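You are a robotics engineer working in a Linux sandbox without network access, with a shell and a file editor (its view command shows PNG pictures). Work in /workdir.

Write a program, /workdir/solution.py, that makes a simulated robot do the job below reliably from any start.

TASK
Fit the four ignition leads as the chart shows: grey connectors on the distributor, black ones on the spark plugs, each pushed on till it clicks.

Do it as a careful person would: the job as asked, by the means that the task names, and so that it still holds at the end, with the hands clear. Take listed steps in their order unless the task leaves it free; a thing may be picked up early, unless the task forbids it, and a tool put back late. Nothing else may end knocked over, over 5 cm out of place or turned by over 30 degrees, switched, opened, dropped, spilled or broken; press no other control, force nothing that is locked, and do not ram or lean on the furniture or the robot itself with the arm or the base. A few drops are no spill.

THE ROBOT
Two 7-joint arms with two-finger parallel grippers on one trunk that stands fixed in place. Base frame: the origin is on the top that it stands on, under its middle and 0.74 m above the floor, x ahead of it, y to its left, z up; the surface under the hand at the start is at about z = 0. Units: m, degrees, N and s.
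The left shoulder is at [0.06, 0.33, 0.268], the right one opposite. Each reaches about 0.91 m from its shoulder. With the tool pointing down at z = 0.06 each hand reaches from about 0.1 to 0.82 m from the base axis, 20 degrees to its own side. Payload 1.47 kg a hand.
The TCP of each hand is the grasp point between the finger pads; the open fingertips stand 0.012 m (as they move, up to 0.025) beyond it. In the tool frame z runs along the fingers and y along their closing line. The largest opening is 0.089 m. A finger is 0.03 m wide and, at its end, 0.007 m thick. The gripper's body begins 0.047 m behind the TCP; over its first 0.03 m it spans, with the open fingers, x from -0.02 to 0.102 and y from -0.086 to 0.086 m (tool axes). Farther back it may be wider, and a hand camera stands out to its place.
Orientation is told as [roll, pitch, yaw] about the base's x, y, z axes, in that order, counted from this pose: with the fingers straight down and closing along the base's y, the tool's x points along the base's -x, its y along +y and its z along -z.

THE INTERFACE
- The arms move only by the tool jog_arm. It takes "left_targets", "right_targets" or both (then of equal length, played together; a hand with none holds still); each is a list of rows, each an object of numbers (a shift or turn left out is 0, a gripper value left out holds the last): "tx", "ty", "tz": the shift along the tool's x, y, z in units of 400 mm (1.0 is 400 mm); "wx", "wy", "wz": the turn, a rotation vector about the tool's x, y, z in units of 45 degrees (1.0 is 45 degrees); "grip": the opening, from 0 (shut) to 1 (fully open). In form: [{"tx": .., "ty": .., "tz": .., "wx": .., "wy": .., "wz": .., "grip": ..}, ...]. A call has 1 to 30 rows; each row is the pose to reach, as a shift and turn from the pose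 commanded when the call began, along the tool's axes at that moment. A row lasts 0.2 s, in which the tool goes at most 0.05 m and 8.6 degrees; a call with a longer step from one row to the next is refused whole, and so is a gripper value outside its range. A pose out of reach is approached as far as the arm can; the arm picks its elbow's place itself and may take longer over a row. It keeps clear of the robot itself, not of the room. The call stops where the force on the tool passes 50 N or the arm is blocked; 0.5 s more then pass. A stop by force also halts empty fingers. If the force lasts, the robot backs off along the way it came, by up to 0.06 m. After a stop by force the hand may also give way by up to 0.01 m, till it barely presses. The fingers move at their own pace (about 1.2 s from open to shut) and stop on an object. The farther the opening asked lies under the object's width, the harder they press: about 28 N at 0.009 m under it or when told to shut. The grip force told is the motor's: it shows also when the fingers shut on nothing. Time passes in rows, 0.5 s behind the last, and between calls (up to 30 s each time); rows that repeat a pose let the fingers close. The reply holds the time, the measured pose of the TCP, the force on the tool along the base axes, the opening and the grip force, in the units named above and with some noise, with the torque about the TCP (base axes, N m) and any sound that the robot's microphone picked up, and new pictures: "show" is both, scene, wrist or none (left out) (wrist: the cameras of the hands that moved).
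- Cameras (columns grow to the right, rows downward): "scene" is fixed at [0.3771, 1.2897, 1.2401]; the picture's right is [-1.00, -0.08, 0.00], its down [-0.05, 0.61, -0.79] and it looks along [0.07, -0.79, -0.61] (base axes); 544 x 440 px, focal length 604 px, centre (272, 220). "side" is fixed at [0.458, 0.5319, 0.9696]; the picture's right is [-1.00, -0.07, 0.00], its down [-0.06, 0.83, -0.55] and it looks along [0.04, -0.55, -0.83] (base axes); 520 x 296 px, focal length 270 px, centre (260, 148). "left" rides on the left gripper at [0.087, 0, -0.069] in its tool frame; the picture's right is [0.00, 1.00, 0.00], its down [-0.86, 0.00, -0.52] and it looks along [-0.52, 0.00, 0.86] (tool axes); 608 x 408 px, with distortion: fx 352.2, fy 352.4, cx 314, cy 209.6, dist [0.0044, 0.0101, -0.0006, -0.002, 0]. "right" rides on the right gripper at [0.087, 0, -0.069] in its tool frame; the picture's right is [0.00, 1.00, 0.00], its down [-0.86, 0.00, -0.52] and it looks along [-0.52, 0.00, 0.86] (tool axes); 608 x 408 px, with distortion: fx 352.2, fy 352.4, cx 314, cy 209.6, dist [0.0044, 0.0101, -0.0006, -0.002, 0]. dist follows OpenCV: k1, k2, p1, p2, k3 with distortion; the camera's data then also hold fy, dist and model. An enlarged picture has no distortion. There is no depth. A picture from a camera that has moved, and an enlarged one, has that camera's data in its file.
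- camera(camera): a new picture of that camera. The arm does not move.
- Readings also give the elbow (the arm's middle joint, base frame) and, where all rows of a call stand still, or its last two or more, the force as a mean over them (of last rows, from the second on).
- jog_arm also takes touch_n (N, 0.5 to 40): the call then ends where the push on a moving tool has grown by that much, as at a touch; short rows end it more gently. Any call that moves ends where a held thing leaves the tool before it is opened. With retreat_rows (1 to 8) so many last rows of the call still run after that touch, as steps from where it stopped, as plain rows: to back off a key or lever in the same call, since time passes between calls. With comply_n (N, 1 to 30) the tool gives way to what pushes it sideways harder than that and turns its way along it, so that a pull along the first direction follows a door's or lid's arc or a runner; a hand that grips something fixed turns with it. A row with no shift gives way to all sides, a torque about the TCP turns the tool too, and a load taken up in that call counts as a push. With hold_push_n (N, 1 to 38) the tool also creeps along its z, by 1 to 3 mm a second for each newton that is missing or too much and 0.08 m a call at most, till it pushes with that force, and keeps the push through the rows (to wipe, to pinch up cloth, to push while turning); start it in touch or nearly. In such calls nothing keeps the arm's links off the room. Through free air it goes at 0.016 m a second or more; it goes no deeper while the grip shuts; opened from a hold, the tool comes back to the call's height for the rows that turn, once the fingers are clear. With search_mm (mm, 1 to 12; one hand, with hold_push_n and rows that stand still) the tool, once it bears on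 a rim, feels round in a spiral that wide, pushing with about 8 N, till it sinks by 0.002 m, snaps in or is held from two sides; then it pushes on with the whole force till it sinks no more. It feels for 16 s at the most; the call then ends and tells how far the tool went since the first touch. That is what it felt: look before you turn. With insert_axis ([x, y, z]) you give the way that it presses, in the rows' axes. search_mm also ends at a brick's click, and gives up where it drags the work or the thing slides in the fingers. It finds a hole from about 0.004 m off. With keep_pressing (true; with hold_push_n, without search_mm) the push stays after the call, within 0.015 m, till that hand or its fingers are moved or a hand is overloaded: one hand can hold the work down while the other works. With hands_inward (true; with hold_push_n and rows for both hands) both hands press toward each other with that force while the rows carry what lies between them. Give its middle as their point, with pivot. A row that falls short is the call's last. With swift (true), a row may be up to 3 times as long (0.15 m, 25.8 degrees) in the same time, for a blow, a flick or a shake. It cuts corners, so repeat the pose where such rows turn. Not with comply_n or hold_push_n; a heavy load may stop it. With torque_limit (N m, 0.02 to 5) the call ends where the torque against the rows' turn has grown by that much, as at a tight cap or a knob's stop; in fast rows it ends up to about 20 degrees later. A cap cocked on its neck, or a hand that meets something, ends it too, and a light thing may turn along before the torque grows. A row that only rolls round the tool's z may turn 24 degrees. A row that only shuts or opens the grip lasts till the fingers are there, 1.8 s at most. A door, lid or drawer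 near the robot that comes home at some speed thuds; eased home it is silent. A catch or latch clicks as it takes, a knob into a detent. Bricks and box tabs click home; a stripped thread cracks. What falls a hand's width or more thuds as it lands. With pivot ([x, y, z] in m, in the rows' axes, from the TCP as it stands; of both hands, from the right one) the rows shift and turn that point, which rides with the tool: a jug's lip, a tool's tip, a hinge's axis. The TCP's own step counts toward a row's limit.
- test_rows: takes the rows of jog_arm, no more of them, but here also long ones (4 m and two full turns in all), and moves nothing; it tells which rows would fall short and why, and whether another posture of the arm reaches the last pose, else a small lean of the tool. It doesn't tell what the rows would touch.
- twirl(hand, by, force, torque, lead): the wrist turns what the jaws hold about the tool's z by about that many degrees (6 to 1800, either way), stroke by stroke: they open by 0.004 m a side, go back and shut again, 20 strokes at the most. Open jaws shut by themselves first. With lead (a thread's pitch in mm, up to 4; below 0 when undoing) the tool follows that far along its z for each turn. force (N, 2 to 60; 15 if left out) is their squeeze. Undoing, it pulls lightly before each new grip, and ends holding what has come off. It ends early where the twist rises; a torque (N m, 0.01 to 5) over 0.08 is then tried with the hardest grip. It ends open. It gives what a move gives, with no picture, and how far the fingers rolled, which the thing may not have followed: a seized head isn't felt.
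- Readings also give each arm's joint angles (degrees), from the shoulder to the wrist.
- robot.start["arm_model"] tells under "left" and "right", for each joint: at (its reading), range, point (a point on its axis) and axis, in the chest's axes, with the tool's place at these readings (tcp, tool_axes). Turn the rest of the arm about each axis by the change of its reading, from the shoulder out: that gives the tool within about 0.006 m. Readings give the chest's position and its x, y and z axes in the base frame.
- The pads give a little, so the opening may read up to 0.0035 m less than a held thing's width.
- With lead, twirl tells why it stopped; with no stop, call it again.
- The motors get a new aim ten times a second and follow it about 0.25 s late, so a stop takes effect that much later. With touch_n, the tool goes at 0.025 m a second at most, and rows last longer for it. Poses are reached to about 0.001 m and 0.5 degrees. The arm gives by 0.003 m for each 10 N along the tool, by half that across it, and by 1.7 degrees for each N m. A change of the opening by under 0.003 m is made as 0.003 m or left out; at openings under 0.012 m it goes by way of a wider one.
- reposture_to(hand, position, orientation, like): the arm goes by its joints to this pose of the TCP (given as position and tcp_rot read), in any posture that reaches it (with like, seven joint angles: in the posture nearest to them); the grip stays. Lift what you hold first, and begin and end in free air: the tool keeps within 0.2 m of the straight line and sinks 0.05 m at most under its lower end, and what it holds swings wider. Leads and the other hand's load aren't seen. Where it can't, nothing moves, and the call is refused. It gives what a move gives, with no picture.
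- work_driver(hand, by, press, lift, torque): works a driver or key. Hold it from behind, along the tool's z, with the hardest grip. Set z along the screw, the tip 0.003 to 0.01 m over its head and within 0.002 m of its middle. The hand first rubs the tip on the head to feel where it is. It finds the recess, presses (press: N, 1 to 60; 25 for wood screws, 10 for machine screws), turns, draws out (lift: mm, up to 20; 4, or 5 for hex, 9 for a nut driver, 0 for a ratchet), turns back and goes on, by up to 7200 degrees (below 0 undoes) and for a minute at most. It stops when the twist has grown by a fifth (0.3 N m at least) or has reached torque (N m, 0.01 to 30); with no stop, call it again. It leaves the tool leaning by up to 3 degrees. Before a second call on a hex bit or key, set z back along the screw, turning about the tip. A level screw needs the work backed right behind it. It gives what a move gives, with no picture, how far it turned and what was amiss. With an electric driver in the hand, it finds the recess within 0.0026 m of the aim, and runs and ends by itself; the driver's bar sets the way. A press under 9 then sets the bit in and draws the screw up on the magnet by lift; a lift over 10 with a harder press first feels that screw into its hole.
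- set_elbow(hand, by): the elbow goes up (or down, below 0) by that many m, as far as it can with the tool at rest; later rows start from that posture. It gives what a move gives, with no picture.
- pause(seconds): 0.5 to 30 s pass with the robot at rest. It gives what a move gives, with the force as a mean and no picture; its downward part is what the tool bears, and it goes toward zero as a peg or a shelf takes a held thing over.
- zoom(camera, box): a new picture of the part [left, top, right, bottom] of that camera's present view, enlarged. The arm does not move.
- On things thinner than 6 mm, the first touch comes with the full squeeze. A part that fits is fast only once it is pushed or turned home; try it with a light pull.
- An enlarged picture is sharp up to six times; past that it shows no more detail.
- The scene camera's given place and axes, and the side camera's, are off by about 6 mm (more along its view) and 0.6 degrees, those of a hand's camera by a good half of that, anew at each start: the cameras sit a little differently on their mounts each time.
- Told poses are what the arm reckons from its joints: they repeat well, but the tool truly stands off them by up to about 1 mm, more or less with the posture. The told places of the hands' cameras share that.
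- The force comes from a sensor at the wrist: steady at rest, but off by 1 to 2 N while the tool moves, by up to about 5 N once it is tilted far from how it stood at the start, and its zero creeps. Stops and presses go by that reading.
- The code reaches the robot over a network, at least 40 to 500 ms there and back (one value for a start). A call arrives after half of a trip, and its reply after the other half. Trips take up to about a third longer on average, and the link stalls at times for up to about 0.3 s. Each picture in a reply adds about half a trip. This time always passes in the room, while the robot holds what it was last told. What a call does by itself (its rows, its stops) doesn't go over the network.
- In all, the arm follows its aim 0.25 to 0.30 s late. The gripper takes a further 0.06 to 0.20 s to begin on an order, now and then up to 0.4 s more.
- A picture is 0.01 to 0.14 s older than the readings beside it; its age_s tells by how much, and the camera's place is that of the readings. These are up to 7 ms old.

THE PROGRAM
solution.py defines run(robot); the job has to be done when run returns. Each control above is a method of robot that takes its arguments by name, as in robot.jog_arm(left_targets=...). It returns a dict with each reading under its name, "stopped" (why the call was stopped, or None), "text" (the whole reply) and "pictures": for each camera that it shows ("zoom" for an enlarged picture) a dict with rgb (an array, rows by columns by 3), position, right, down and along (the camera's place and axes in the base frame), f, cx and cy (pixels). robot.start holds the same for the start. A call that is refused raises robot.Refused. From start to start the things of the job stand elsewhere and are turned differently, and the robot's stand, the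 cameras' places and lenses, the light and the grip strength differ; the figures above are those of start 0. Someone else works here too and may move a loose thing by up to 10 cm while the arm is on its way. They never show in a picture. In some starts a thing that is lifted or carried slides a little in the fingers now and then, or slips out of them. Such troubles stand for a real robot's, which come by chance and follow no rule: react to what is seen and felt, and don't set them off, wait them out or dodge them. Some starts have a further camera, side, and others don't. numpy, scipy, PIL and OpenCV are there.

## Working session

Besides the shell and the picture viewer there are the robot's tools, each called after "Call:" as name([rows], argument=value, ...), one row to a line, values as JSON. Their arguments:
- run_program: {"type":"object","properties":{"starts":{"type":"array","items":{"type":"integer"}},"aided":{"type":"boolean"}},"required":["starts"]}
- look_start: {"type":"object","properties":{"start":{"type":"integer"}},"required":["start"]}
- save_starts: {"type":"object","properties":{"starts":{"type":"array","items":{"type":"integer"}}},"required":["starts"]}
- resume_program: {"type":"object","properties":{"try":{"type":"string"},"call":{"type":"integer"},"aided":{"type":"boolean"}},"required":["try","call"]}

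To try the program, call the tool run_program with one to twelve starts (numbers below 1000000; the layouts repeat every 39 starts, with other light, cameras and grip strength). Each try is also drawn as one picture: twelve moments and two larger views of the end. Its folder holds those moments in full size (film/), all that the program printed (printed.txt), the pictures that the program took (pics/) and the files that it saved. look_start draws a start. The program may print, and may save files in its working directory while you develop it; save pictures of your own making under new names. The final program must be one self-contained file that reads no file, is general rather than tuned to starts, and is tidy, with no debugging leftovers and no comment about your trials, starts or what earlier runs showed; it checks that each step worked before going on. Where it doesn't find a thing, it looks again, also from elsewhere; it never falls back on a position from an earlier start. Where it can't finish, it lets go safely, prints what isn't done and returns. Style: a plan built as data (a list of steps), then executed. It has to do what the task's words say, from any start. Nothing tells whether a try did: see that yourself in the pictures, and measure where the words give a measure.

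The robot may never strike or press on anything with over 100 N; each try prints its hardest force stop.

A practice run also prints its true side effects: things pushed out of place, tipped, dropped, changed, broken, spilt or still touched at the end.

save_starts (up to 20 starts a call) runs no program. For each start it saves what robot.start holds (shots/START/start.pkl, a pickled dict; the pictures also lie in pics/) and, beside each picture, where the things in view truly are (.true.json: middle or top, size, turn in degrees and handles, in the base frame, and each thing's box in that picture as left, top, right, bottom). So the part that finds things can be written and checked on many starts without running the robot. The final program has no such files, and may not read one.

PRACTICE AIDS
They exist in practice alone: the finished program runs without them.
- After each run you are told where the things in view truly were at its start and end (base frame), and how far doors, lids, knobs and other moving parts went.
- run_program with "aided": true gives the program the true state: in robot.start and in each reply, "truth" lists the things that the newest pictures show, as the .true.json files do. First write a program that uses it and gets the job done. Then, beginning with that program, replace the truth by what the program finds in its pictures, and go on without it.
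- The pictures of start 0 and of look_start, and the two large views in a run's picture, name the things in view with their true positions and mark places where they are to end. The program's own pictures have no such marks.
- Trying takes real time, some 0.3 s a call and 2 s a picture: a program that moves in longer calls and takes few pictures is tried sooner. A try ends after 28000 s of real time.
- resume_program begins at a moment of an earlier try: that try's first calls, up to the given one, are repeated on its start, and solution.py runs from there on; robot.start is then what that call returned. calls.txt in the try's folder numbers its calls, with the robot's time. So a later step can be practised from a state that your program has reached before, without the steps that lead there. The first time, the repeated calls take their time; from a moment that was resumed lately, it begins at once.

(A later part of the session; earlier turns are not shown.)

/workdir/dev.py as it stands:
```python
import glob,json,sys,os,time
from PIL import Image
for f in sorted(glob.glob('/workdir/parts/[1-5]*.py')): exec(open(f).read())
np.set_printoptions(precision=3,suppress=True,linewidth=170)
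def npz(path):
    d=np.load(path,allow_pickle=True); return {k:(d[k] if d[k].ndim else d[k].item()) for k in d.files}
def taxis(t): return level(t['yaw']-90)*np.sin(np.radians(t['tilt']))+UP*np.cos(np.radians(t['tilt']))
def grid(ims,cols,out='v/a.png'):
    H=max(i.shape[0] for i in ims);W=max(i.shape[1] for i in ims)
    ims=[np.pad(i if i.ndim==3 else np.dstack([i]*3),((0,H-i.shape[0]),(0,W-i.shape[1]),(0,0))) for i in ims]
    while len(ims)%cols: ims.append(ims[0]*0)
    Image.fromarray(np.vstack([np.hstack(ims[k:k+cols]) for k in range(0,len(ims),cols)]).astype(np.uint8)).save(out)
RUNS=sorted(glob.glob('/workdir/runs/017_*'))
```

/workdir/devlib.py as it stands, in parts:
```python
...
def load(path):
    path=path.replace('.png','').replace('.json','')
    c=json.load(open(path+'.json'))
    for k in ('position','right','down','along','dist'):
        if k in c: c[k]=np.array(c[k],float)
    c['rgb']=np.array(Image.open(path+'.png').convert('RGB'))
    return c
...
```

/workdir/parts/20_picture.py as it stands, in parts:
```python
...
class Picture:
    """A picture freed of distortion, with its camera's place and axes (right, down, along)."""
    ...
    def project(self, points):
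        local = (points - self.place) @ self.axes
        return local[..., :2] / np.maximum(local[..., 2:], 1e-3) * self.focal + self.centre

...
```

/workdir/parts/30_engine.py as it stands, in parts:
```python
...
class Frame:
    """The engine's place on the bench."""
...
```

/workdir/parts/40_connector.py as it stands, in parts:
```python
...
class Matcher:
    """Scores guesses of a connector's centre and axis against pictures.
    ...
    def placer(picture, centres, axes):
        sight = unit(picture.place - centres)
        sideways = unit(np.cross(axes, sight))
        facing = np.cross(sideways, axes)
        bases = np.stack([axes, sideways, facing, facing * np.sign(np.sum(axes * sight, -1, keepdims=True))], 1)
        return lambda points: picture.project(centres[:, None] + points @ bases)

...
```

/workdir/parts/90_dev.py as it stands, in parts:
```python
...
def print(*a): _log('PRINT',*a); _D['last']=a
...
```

```bash
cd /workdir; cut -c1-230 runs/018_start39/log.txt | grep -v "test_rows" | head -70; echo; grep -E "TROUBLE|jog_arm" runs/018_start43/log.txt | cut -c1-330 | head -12
```

```text
[10 21s]     jog_arm None ['right hand out of reach, approached as far as the arm can: row 7 (row 7: the arm is stretched; short by 0.005 m and 1.0 degrees)'] [31.8, 51.9, 7.5, 21.7, -9.9, 126.6, -9.9] [-10.7, -20.9, -2.7, 117.7, 
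[17 31s] survey right [ 0.505 -0.061  0.   ] 45.07 (array([-0.001,  0.   , -0.   ,  0.005,  0.003,  0.   ]), array([ 4.541, -0.21 ,  0.363], dtype=float32))
[25 46s] survey left [ 0.504 -0.059 -0.   ] 45.04 (array([ 0.   ,  0.001, -0.001,  0.004,  0.003, -0.002]), array([ 4.623, -0.204,  0.362], dtype=float32))
[35 54s] grasp 45 (4.83, 'right', -10, 0.021, 'cable 1.00 at [-0.143  0.257  0.003]')
[38 57s] grasp 45 (4.8, 'right', 0, 0.021, 'cable 1.00 at [-0.11   0.306  0.003]')
[41 63s] grasp 50 (4.74, 'right', -10, 0.021, 'cable 1.00 at [-0.152  0.254  0.003]')
[44 68s] grasp 45 (4.9, 'right', -10, 0.021, 'cable 1.00 at [-0.142  0.258  0.003]')
[47 72s] confirm cable 1.00 at [-0.142  0.258  0.003]
[50 77s] closed right hold [ 0.144 -0.    26.131] pitch -0.1 w 0.006
[60 103s] hanging black 1.01 at [-0.069  0.321  0.202] err 2.6mm 36.1deg mouth along 4.9 across 20.1 z -1.5 off [-71.295 -41.145 -17.991] axis [0.409 0.007 0.913]
[67 112s] hanging black 0.92 at [0.013 0.301 0.222] err 1.6mm 35.6deg mouth along 4.5 across 18.3 z -1.1 off [1.359 2.501 1.503] axis [0.402 0.008 0.915]
[72 118s] closed left hold [-2.974 -0.     9.532] pitch 8.2 w 0.016
[86 146s] hanging grey 0.74 at [0.012 0.284 0.261] err 3.2mm 18.8deg mouth along 3.0 across 6.1 z 3.1 off [ 12.526 -10.122  11.408] axis [0.46  0.012 0.888]
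[91 152s] closed right hold [-3.793  0.    18.87 ] pitch 19.9 w 0.0196
[95 162s] inhand moved 1.2 right hold [-3.332 -0.    19.339] pitch 21.6 w 0.0216 grey 0.84 at [0.032 0.    0.046] err 2.4mm 1.7deg mouth along 1.6 across 2.3 z 2.3
[103 172s]     jog_arm None ['heard: snap']
[103 172s] PUSH right True 1.0:4,-1,1 4.4:5,-1,0 5.6:8,-1,-1 6.9:12,-2,-2 7.5:14,-1,-3 10.7:12,-1,-2
[112 192s] inhand moved 0.8 left hold [-2.182 -0.    10.417] pitch 7.1 w 0.0172 black 0.75 at [0.003 0.121 0.149] err 0.7mm 1.0deg mouth along -0.4 across 0.8 z 0.7
[129 213s]     jog_arm None ['heard: snap']
[129 213s] PUSH left True 9.3:4,-3,-1 12.6:4,-1,0 13.3:7,-0,0 17.6:6,-0,0 19.6:7,0,-0 20.1:11,1,0 20.4:15,-1,-1 20.7:17,-0,-1 20.9:19,0,-0 21.6:22,-0,-1 22.1:24,3,2 26.7:20,-1,-2
[139 232s] grasp 85 (3.52, 'right', 0, 0.021, 'cable 1.00 at [-0.159  0.335  0.003]')
[142 236s] grasp 35 (3.59, 'right', 0, 0.021, 'cable 1.00 at [-0.158  0.336  0.003]')
[145 239s] confirm cable 1.00 at [-0.158  0.336  0.003]
[148 245s] closed right hold [-0.057  0.    22.2  ] pitch -0.1 w 0.0056
[158 270s] hanging black 0.95 at [-0.05   0.302  0.211] err 1.9mm 37.0deg mouth along 5.2 across 18.3 z -0.3 off [-43.77  -41.59   -8.744] axis [0.421 0.011 0.907]
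[165 279s] hanging black 0.65 at [0.005 0.296 0.217] err 3.3mm 38.8deg mouth along 3.4 across 19.4 z -3.5 off [-0.609 -6.288 -2.649] axis [0.398 0.069 0.915]
[170 285s] closed left hold [-3.231 -0.     9.29 ] pitch 8.1 w 0.0156
[184 314s] hanging grey 0.72 at [0.014 0.285 0.262] err 1.8mm 18.5deg mouth along 2.1 across 6.6 z 1.9 off [13.573 -8.287 12.13 ] axis [0.47  0.015 0.883]
[189 320s] closed right hold [-3.536  0.    19.018] pitch 19.9 w 0.0196
[193 330s] inhand moved 1.2 right hold [-3.164  0.    19.397] pitch 21.7 w 0.0216 grey 1.05 at [0.032 0.028 0.075] err 1.8mm 1.8deg mouth along 1.2 across 1.8 z 1.8
[204 343s]     jog_arm None ['heard: snap']
[204 343s] PUSH right True 0.9:4,-0,0 2.5:8,-1,-1 5.6:8,-1,-1 6.3:12,-1,-2 6.8:15,-1,-4 7.1:19,-1,-4 7.6:22,-1,-3 8.3:25,-1,-3 11.6:22,-1,-2
[213 364s] inhand moved 2.5 left hold [-2.242 -0.    10.41 ] pitch 1.4 w 0.0172 black 0.90 at [0.003 0.041 0.149] err 4.4mm 3.7deg mouth along -3.0 across 1.2 z -1.0
[215 365s] inhand moved 4.7 left hold [-3.692  0.     8.81 ] pitch -4.2 w 0.0177 black 0.91 at [0.001 0.041 0.151] err 4.8mm 9.5deg mouth along -4.3 across 4.1 z 3.7
[217 366s] inhand moved 0.5 left hold [-3.935 -0.     8.533] pitch -4.4 w 0.0177 black 0.77 at [0.003 0.042 0.15 ] err 4.4mm 9.3deg mouth along -4.0 across 4.6 z 4.0
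[244 399s]     jog_arm None ['heard: snap']
[244 399s] PUSH left True 10.3:6,-0,1 10.3:10,0,1 10.3:13,-1,0 18.7:5,-1,3 18.9:9,1,3 19.1:12,-0,2 19.3:14,-2,0 19.9:15,-1,1 20.5:17,-0,1 20.8:19,1,1 21.4:21,-1,-1 22.5:22,0,-1 23.6:23,0,-0 25.1:24,-1,-0 25.8:25,0,-1 26.3:26,-1,-1
[253 419s] grasp 0 None
[256 424s] grasp 60 (0.08, 'right', 0, 0.034, 'grey 0.92 at [-0.029 -0.182  0.01 ] err 0.6mm 0.2deg mouth along 0.1 across 0.5 z 0.0')
[259 427s] grasp 15 (0.13, 'right', 0, 0.034, 'grey 0.87 at [-0.029 -0.182  0.01 ] err 0.6mm 0.9deg mouth along -0.3 across 0.8 z 0.0')
[262 432s] confirm grey 0.79 at [-0.03  -0.182  0.01 ] err 1.4mm 2.0deg mouth along -0.7 across 1.9 z 0.0
[265 437s] closed right hold [-2.69  0.   22.05] pitch 20.0 w 0.018
[276 471s] hanging black 0.93 at [0.011 0.301 0.222] err 1.6mm 19.1deg mouth along 0.8 across 10.1 z -0.3 off [0.034 0.821 2.322] axis [ 0.397 -0.082  0.914]
[281 477s] closed left hold [-2.447 -0.     9.203] pitch 7.9 w 0.0163
[283 484s]     jog_arm None ['right hand out of reach, approached as far as the arm can: row 5 (row 5: joint 3 at its end (1 is at the shoulder); short by 0.014 m and 1.0 degrees)'] [-146.7, -54.5, 164.2, 26.1, 17.4, 122.4, -19.1]
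[283 484s] PRINT grey connector on tower 2: the right and left hand did not get there: out of reach
[284 485s]     jog_arm None ['right hand out of reach, approached as far as the arm can: row 1 (row 1: joint 3 at its end (1 is at the shoulder); short by 0.008 m and 0.0 degrees)'] [-148.2, -57.4, 164.9, 20.9, 17.5, 124.5, -19.0]
[284 485s] PRINT grey connector on tower 2: the right and left hand did not get there: out of reach
[285 486s]     jog_arm None ['right hand out of reach, approached as far as the arm can: row 1 (row 1: joint 3 at its end (1 is at the shoulder); short by 0.008 m and 0.0 degrees)'] [-148.1, -56.7, 164.5, 22.5, 17.4, 123.8, -19.5]
[285 486s] PRINT grey connector on tower 2: the right and left hand did not get there: out of reach
[286 487s]     jog_arm None ['right hand out of reach, approached as far as the arm can: row 1 (row 1: joint 3 at its end (1 is at the shoulder); short by 0.008 m and 0.0 degrees)'] [-148.3, -56.8, 164.3, 22.4, 17.7, 123.8, -19.9]
[286 487s] PRINT grey connector on tower 2: the right and left hand did not get there: out of reach
[287 488s]     jog_arm None ['right hand out of reach, approached as far as the arm can: row 1 (row 1: joint 3 at its end (1 is at the shoulder); short by 0.007 m and 0.0 degrees)'] [-149.3, -59.3, 164.8, 17.7, 18.2, 125.8, -19.4]
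[287 488s] PRINT grey connector on tower 2: the right and left hand did not get there: out of reach
[288 489s]     jog_arm None ['right hand out of reach, approached as far as the arm can: row 1 (row 1: the arm is stretched; short by 0.006 m and 0.0 degrees)'] [-149.7, -59.9, 164.7, 16.6, 18.4, 126.2, -19.4] [-0.7, -21.0, 26.5, 
[288 489s] PRINT grey connector on tower 2: the right and left hand did not get there: out of reach
[289 490s]     jog_arm None ['right hand out of reach, approached as far as the arm can: row 1 (row 1: the arm is stretched; short by 0.014 m and 1.0 degrees)'] [-147.4, -53.7, 163.6, 28.5, 17.3, 121.1, -21.2] [-0.6, -21.3, 26.6, 
[289 490s] PRINT grey connector on tower 2: the right and left hand did not get there: out of reach
[290 491s]     jog_arm None ['right hand out of reach, approached as far as the arm can: row 1 (row 1: joint 3 at its end (1 is at the shoulder); short by 0.013 m and 1.0 degrees)'] [-148.7, -55.7, 165.5, 24.7, 16.4, 122.6, -20.5]
[290 491s] PRINT grey connector on tower 2: the right and left hand did not get there: out of reach
[290 491s] PRINT Not done: grey connector on tower 2; black connector on plug 2; grey connector on tower 1; black connector on plug 1; check all connectors

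[71 124s]     jog_arm None ['heard: snap']
[97 164s]     jog_arm None ['heard: snap']
[146 253s]     jog_arm None ['heard: snap']
[153 270s]     jog_arm None ['left hand out of reach, approached as far as the arm can: row 12 (row 12: the arm is stretched; short by 0.013 m and 1.0 degrees)'] [-25.7, -28.7, -11.8, 126.5, -5.5, 81.6, -35.5] [59.0, 61.3, -16.8, 21.6, 22.2, 101.8, 54.1]
[154 271s]     jog_arm None ['left hand out of reach, approached as far as the arm can: row 1 (row 1: the arm is stretched; short by 0.013 m and 1.0 degrees)'] [-25.7, -28.6, -11.8, 126.5, -5.5, 81.6, -35.5] [59.1, 61.0, -16.7, 22.0, 22.2, 101.6, 54.2]
[155 272s]     jog_arm None ['left hand out of reach, approached as far as the arm can: row 1 (row 1: the arm is stretched; short by 0.013 m and 1.0 degrees)'] [-25.7, -28.6, -11.8, 126.5, -5.5, 81.6, -35.5] [58.7, 61.8, -16.6, 20.3, 22.3, 102.3, 54.4]
[156 273s]     jog_arm None ['left hand out of reach, approached as far as the arm can: row 1 (row 1: the arm is stretched; short by 0.013 m and 1.0 degrees)'] [-25.7, -28.6, -11.8, 126.5, -5.5, 81.6, -35.5] [58.7, 61.8, -16.6, 20.4, 22.3, 102.3, 54.4]
[157 274s]     jog_arm None ['left hand out of reach, approached as far as the arm can: row 1 (row 1: the arm is stretched; short by 0.013 m and 1.0 degrees)'] [-25.7, -28.6, -11.8, 126.5, -5.5, 81.6, -35.5] [58.8, 61.8, -16.6, 20.4, 22.3, 102.3, 54.5]
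[158 274s]     jog_arm None ['left hand out of reach, approached as far as the arm can: row 1 (row 1: the arm is stretched; short by 0.013 m and 1.0 degrees)'] [-25.7, -28.6, -11.8, 126.5, -5.5, 81.6, -35.5] [58.7, 62.2, -16.6, 19.7, 22.4, 102.6, 54.6]
[159 275s]     jog_arm None ['left hand out of reach, approached as far as the arm can: row 1 (row 1: the arm is stretched; short by 0.013 m and 1.0 degrees)'] [-25.7, -28.6, -11.8, 126.5, -5.5, 81.6, -35.5] [58.6, 62.5, -16.6, 19.2, 22.5, 102.8, 54.7]
[160 276s]     jog_arm None ['left hand out of reach, approached as far as the arm can: row 1 (row 1: the arm is stretched; short by 0.013 m and 1.0 degrees)'] [-25.7, -28.6, -11.8, 126.5, -5.5, 81.6, -35.5] [58.6, 62.5, -16.6, 19.2, 22.5, 102.8, 54.7]
```

```bash
cd /workdir && cut -c1-250 runs/018_start49/log.txt | grep -v -e "test_rows" -e heard -e survey
```

```text
[31 56s] grasp 95 (0.08, 'right', 0, 0.034, 'grey 0.92 at [-0.189  0.31   0.01 ] err 0.7mm 0.8deg mouth along 0.2 across 0.4 z 0.0')
[34 60s] grasp 15 (0.14, 'right', 0, 0.034, 'grey 0.86 at [-0.189  0.312  0.01 ] err 0.5mm 1.2deg mouth along -0.3 across 0.9 z 0.0')
[37 64s] confirm grey 0.76 at [-0.189  0.312  0.01 ] err 1.0mm 2.1deg mouth along -0.5 across 1.6 z 0.0
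[40 70s] closed right hold [-3.088 -0.    21.237] pitch 20.0 w 0.0179
[50 96s] hanging black 1.05 at [0.01  0.3   0.219] err 1.2mm 19.2deg mouth along 1.4 across 11.0 z -0.3 off [ 0.231  0.198 -1.219] axis [ 0.39  -0.1    0.915]
[55 103s] closed left hold [-3.071  0.     9.774] pitch 7.8 w 0.0168
[59 114s] inhand moved 1.6 right hold [-3.669 -0.    20.673] pitch 17.7 w 0.0199 grey 0.97 at [ 0.032 -0.001  0.048] err 1.3mm 2.3deg mouth along -1.2 across 0.7 z 0.5
[68 126s] PUSH right True 4.6:3,-0,-1 7.1:4,0,-0 8.8:8,0,-3 9.7:11,-1,-3 10.9:15,-0,-5 13.9:13,-0,-2
[77 146s] inhand moved 0.8 left hold [-3.143 -0.     9.691] pitch 6.4 w 0.0183 black 1.02 at [0.001 0.12  0.15 ] err 1.4mm 0.6deg mouth along -1.3 across 0.2 z 0.2
[94 168s] PUSH left True 12.4:6,1,0 13.4:9,0,0 18.5:6,-1,-1 19.4:9,1,0 20.1:13,-1,-0 20.6:16,1,1 21.0:19,-0,-2 21.3:22,1,-0 21.5:24,1,-1 22.0:28,2,0 26.7:23,-3,-3
[109 188s] grasp 110 (3.99, 'right', 0, 0.021, 'cable 1.00 at [-0.061  0.274  0.004]')
[112 193s] grasp 45 (4.05, 'right', 0, 0.021, 'cable 1.00 at [-0.062  0.274  0.004]')
[115 197s] confirm cable 1.00 at [-0.062  0.274  0.004]
[118 203s] closed right hold [ 0.163  0.    22.3  ] pitch -0.1 w 0.0059
[128 228s] hanging black 0.97 at [-0.057  0.304  0.222] err 4.1mm 33.9deg mouth along 6.0 across 20.3 z -0.8 off [-50.304 -44.956   2.386] axis [ 0.382 -0.001  0.924]
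[135 238s] hanging black 0.99 at [0.011 0.301 0.219] err 4.5mm 33.6deg mouth along 3.4 across 20.6 z -3.0 off [ 0.272  1.068 -0.933] axis [ 0.387 -0.013  0.922]
[140 245s] closed left hold [-2.911 -0.     9.233] pitch 7.8 w 0.016
[155 277s] hanging grey 0.77 at [0.013 0.286 0.267] err 1.6mm 16.6deg mouth along -0.6 across 5.4 z -1.4 off [12.306 -7.673 16.55 ] axis [0.437 0.006 0.899]
[160 283s] closed right hold [-3.429  0.    18.938] pitch 20.0 w 0.0195
[164 293s] inhand moved 1.3 right hold [-2.885  0.    19.484] pitch 21.8 w 0.0215 grey 1.14 at [0.032 0.028 0.075] err 0.9mm 3.1deg mouth along -0.8 across 0.7 z 0.5
[174 306s] PUSH right True 3.8:4,-0,-1 5.3:8,-0,-1 8.1:9,-0,-2 9.0:13,0,-4 9.7:16,-0,-4 10.5:18,-1,-4 13.6:15,-0,-1
[183 327s] inhand moved 0.4 left hold [-2.714  0.     9.46 ] pitch 6.6 w 0.0172 black 1.03 at [0.002 0.041 0.15 ] err 3.4mm 2.0deg mouth along -3.2 across 0.6 z -0.2
[202 351s] PUSH left True 15.1:5,-1,-1 15.7:8,-2,-1 16.4:12,1,-1 22.3:8,0,-1 22.4:11,0,-2 22.8:15,-0,-1 23.0:17,-1,-1 23.4:20,1,-1 23.5:21,-0,-2 23.8:23,-0,-2 24.2:26,2,1 29.1:23,-1,-0
[211 372s] grasp 0 None
[215 377s] grasp 80 (0.81, 'right', -10, 0.034, 'grey 0.86 at [-0.051 -0.437  0.01 ] err 0.5mm 0.0deg mouth along -0.4 across 0.3 z 0.0')
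[219 381s] grasp 15 (0.86, 'right', -10, 0.034, 'grey 0.80 at [-0.052 -0.437  0.01 ] err 1.1mm 0.3deg mouth along -0.9 across 0.5 z 0.0')
[222 386s] confirm grey 0.69 at [-0.052 -0.437  0.01 ] err 1.1mm 1.2deg mouth along -1.1 across 0.3 z 0.0
[225 391s] closed right hold [-1.378 -0.    24.84 ] pitch 20.1 w 0.0191
[236 426s] hanging black 1.06 at [0.013 0.301 0.224] err 1.2mm 16.6deg mouth along 1.6 across 9.7 z 0.2 off [1.402 2.952 4.31 ] axis [ 0.391 -0.1    0.915]
[241 433s] closed left hold [-2.781 -0.     9.236] pitch 7.9 w 0.0164
[246 445s] inhand moved 0.9 right hold [-1.347 -0.    24.868] pitch 17.5 w 0.0207 grey 1.11 at [ 0.032 -0.028  0.075] err 1.2mm 2.5deg mouth along -1.2 across 1.0 z 0.5
[258 460s] PUSH right True 4.4:4,-0,0 7.5:4,-1,-1 8.7:8,-1,-1 10.0:14,0,-2 10.8:16,-1,-2 11.0:20,-1,-2 12.0:24,-0,-4 12.9:24,0,-3 14.6:26,0,-3
[267 482s] inhand moved 0.9 left hold [-3.021  0.     8.96 ] pitch 6.8 w 0.0179 black 0.98 at [ 0.001 -0.039  0.15 ] err 0.6mm 0.2deg mouth along -0.5 across 0.5 z -0.1
[289 510s] PUSH left True 12.6:4,1,0 13.1:6,-1,-0 13.5:8,1,0 19.6:5,-1,-0 19.8:9,1,1 20.1:12,1,0 20.6:15,1,0 20.8:16,0,-0 21.0:18,1,0 21.2:20,-2,-1 21.5:22,2,0 21.6:24,1,-0 21.9:26,0,-0 22.3:28,0,-0 22.4:30,0,-1 27.6:27,0,-0
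[298 530s] grasp 0 None
[301 536s] grasp 25 (np.float64(4.59), 'right', 0, np.float64(0.019), 'cable 1.00 at [ 0.021 -0.225  0.004]')
[304 539s] grasp 30 (np.float64(4.66), 'right', 0, np.float64(0.017), 'cable 1.00 at [ 0.02  -0.225  0.004]')
[307 543s] confirm cable 1.00 at [ 0.02  -0.225  0.004]
[310 549s] closed right hold [-0.075 -0.    21.9  ] pitch 0.1 w 0.0055
[321 584s] hanging black 0.87 at [-0.07   0.316  0.23 ] err 2.7mm 34.5deg mouth along 6.4 across 19.4 z 0.5 off [-67.844 -45.895  10.488] axis [0.38  0.017 0.925]
[328 593s] hanging black 1.01 at [0.013 0.302 0.218] err 3.2mm 32.7deg mouth along 4.9 across 19.4 z -0.7 off [ 0.811  3.881 -1.702] axis [ 0.381 -0.032  0.924]
[333 600s] closed left hold [-2.928 -0.     9.545] pitch 7.8 w 0.016
[348 633s] hanging grey 0.77 at [0.008 0.288 0.266] err 1.4mm 16.6deg mouth along -0.3 across 5.2 z -1.1 off [ 6.597 -9.81  15.888] axis [ 0.448 -0.008  0.894]
[353 639s] closed right hold [-3.457  0.    18.918] pitch 19.9 w 0.0195
[357 649s] inhand moved 1.2 right hold [-3.02   0.    19.358] pitch 21.5 w 0.0211 grey 1.16 at [0.032 0.    0.103] err 0.9mm 3.8deg mouth along -0.6 across 0.8 z 0.3
[367 662s] PUSH right True 3.9:5,-0,-1 6.9:4,-1,-0 8.1:9,-1,-2 9.5:14,-1,-4 10.0:16,-1,-4 12.2:14,-0,-2 13.4:16,-0,-3
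[377 684s] inhand moved 1.7 left hold [-3.564  0.     8.815] pitch 6.3 w 0.0175 black 0.96 at [ 0.001 -0.119  0.151] err 2.8mm 2.1deg mouth along -2.5 across 0.7 z 0.1
[399 712s] PUSH left True 15.0:4,-0,-0 15.3:6,1,0 16.1:8,1,-0 22.0:6,-0,-1 22.0:8,1,0 22.5:11,1,0 22.7:13,1,0 23.1:15,0,-0 23.3:16,-2,-1 23.4:18,0,-0 23.9:20,1,0 23.9:21,0,0 24.3:24,1,0 24.5:24,0,-0 29.0:23,-0,0
[406 729s]     jog_arm None ['right hand out of reach, approached as far as the arm can: row 8 (row 8: the arm is stretched; short by 0.009 m and 1.0 degrees)'] [34.1, 53.2, 6.1, 19.2, -8.4, 125.0, -10.5] [-10.6, -20.5, -2.8, 117.3, -1.1, 83.3, -12.9
[415 744s] PRINT All four leads are fitted.
```

```bash
cd /workdir && cat >> dev.py <<'EOF'
import pickle
class Run:
    def __init__(s,pat):
        s.d=sorted(glob.glob('/workdir/runs/'+pat))[-1]; s.D=pickle.load(open(s.d+'/dev.pkl','rb')); s.P={p[0]:p for p in s.D['pics']}
        s.E={h:Frame(*v) for h,v in s.D['engines'].items()}
    def pic(s,n):
        f=glob.glob(s.d+f'/pics/{n:03d}_*.png')[0]; c=json.load(open(f[:-3]+'json')); c['rgb']=np.array(Image.open(f).convert('RGB'))
        return Picture(c,*s.D['optics'].get(f.split('_')[-1][:-4],()))
    def truth(s,n,kind=''): return [t for t in s.P[n][2] if 'conn' in t['name'] and kind in t['name']]
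    def pose(s,n,h):
        p,r=s.P[n][3][h]; return np.array(p),Rotation.from_euler('xyz',r,degrees=True).as_matrix()@np.diag([-1.,1,-1])
def draw(p,m,held=False,half=70,k=3,im=None):
    M=Matcher(m.kind,[p],held); q=M.placer(p,m.centre[None],m.axis[None])(M.outline)[0]; c=p.project(m.centre).round().astype(int)
    o=cv2.getRectSubPix(p.rgb,(2*half+1,2*half+1),(float(c[0]),float(c[1]))); o=cv2.resize((255*(o/255.)**.7).astype(np.uint8),None,fx=k,fy=k,interpolation=cv2.INTER_CUBIC)
    for x in (q-c+half+.5)*k-.5: cv2.circle(o,tuple(x.round().astype(int)),1,(0,255,0),-1)
    return o
EOF
cat > t9.py <<'EOF'
from dev import *
R=Run('018_start39'); print(sorted(R.P)); print(os.listdir(R.d+'/pics')[:5])
for n in sorted(R.P):
    T=[t for t in R.truth(n) if t['centre'][2]>.18]
    if T and 150<n<220: print(n,[(t['name'][:6],t['centre'],t['yaw'],t['tilt']) for t in T])
ims=[R.pic(n).rgb for n in (154,156,158,161,163,165,168,213,215,217,259,262)]
grid(ims,3)
EOF
python t9.py
```

```text
[4, 5, 6, 7, 11, 13, 15, 19, 21, 23, 30, 37, 40, 43, 47, 56, 58, 60, 63, 65, 67, 70, 82, 84, 86, 89, 95, 112, 138, 141, 145, 154, 156, 158, 161, 163, 165, 168, 180, 182, 184, 187, 193, 213, 215, 217, 253, 255, 258, 262, 272, 274, 276, 279]
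['312_left.png', '007_left.json', '077_left.png', '056_right.png', '184_left.json']
154 [('short ', [0.171, 0.127, 0.396], -15.0, 75), ('long b', [0.257, 0.115, 0.212], -6.0, 25)]
156 [('short ', [0.171, 0.127, 0.396], -15.0, 75), ('long b', [0.257, 0.115, 0.212], -6.0, 25)]
158 [('short ', [0.171, 0.127, 0.396], -16.0, 75), ('long b', [0.257, 0.115, 0.212], -6.0, 25)]
161 [('short ', [0.215, 0.169, 0.406], -14.0, 75), ('long b', [0.298, 0.159, 0.222], -6.0, 26)]
163 [('short ', [0.215, 0.169, 0.406], -18.0, 75), ('long b', [0.302, 0.154, 0.221], -7.0, 24)]
165 [('short ', [0.215, 0.169, 0.406], -21.0, 75), ('long b', [0.299, 0.151, 0.221], -7.0, 25)]
168 [('short ', [0.215, 0.169, 0.406], -15.0, 75), ('long b', [0.301, 0.157, 0.221], -6.0, 25)]
180 [('short ', [0.314, 0.15, 0.261], 133.0, 26), ('long b', [0.237, 0.22, 0.436], 79.0, 73)]
182 [('short ', [0.314, 0.15, 0.261], 133.0, 26), ('long b', [0.237, 0.22, 0.436], 79.0, 73)]
184 [('short ', [0.314, 0.15, 0.261], 133.0, 26), ('long b', [0.237, 0.22, 0.436], 79.0, 73)]
187 [('short ', [0.314, 0.15, 0.261], 133.0, 26), ('long b', [0.237, 0.22, 0.436], 79.0, 73)]
193 [('long b', [0.403, 0.131, 0.222], 135.0, 93)]Traceback (most recent call last):
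  File "/workdir/t9.py", line 6, in <module>
    ims=[R.pic(n).rgb for n in (154,156,158,161,163,165,168,213,215,217,259,262)]
         ~~~~~^^^
  File "/workdir/dev.py", line 20, in pic
    f=glob.glob(s.d+f'/pics/{n:03d}_*.png')[0]; c=json.load(open(f[:-3]+'json')); c['rgb']=np.array(Image.open(f).convert('RGB'))
      ~~~~~~~~~~~~~~~~~~~~~~~~~~~~~~~~~~~~~^^^
IndexError: list index out of range
```

View /workdir/v/a.png

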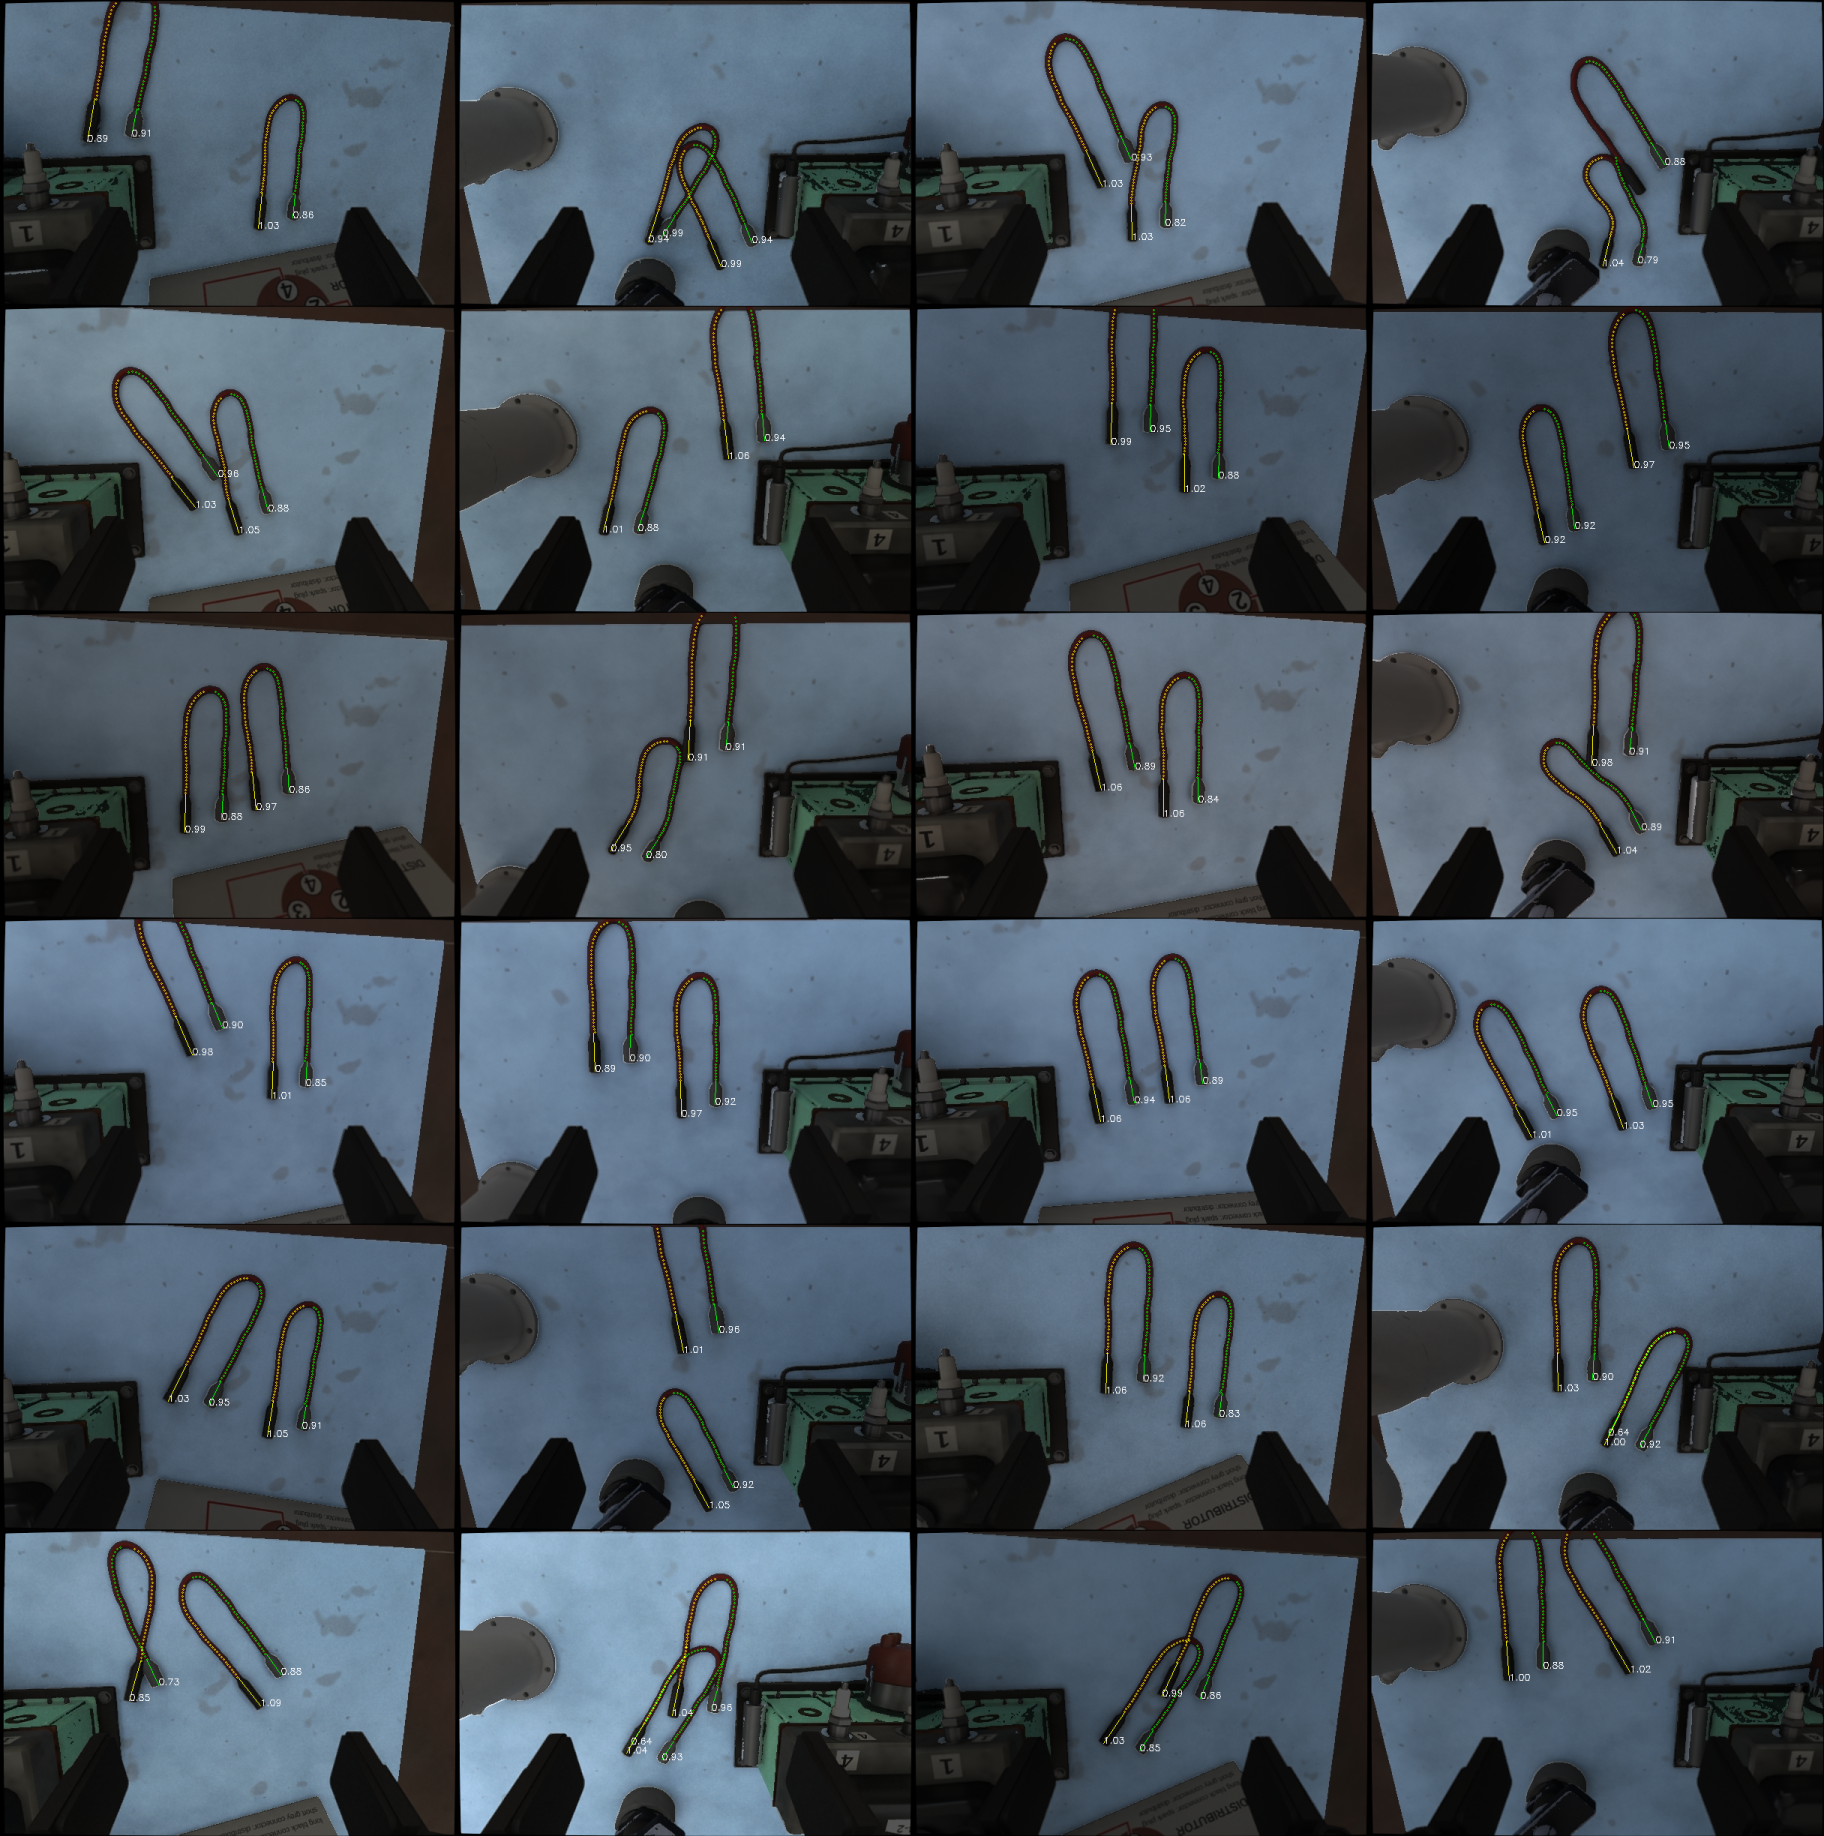

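```bash
cd /workdir && ls && wc -l parts/*.py && cat build.sh
```

```text
adj.pkl
build.sh
cal.pkl
coarse.pkl
coarse.py
dev.py
devlib.py
e1.py
e10.py
e2.py
e3.py
e4.py
e5.py
e6.py
e7.py
e8.py
e9.py
e9_full.py
eng_tab.py
engines.json
kin.py
last.sh
mk.sh
montage.py
parts
pics
pr.sh
runs
sh.sh
shots
solution.py
start0
t1.py
t2.py
t3.py
t4.py
t5.py
t6.py
t6b.py
t7.py
t8.py
t9.py
topview.py
v
xlib.py
  141 parts/10_base.py
   65 parts/20_picture.py
  178 parts/30_engine.py
  196 parts/40_connector.py
  420 parts/50_job.py
   74 parts/90_dev.py
 1074 total
#!/bin/bash
# build.sh [final]
if [ "$1" = final ]; then cat parts/[0-8]*.py > solution.py; else cat parts/*.py > solution.py; fi
python -c "import ast;ast.parse(open('solution.py').read())"
```

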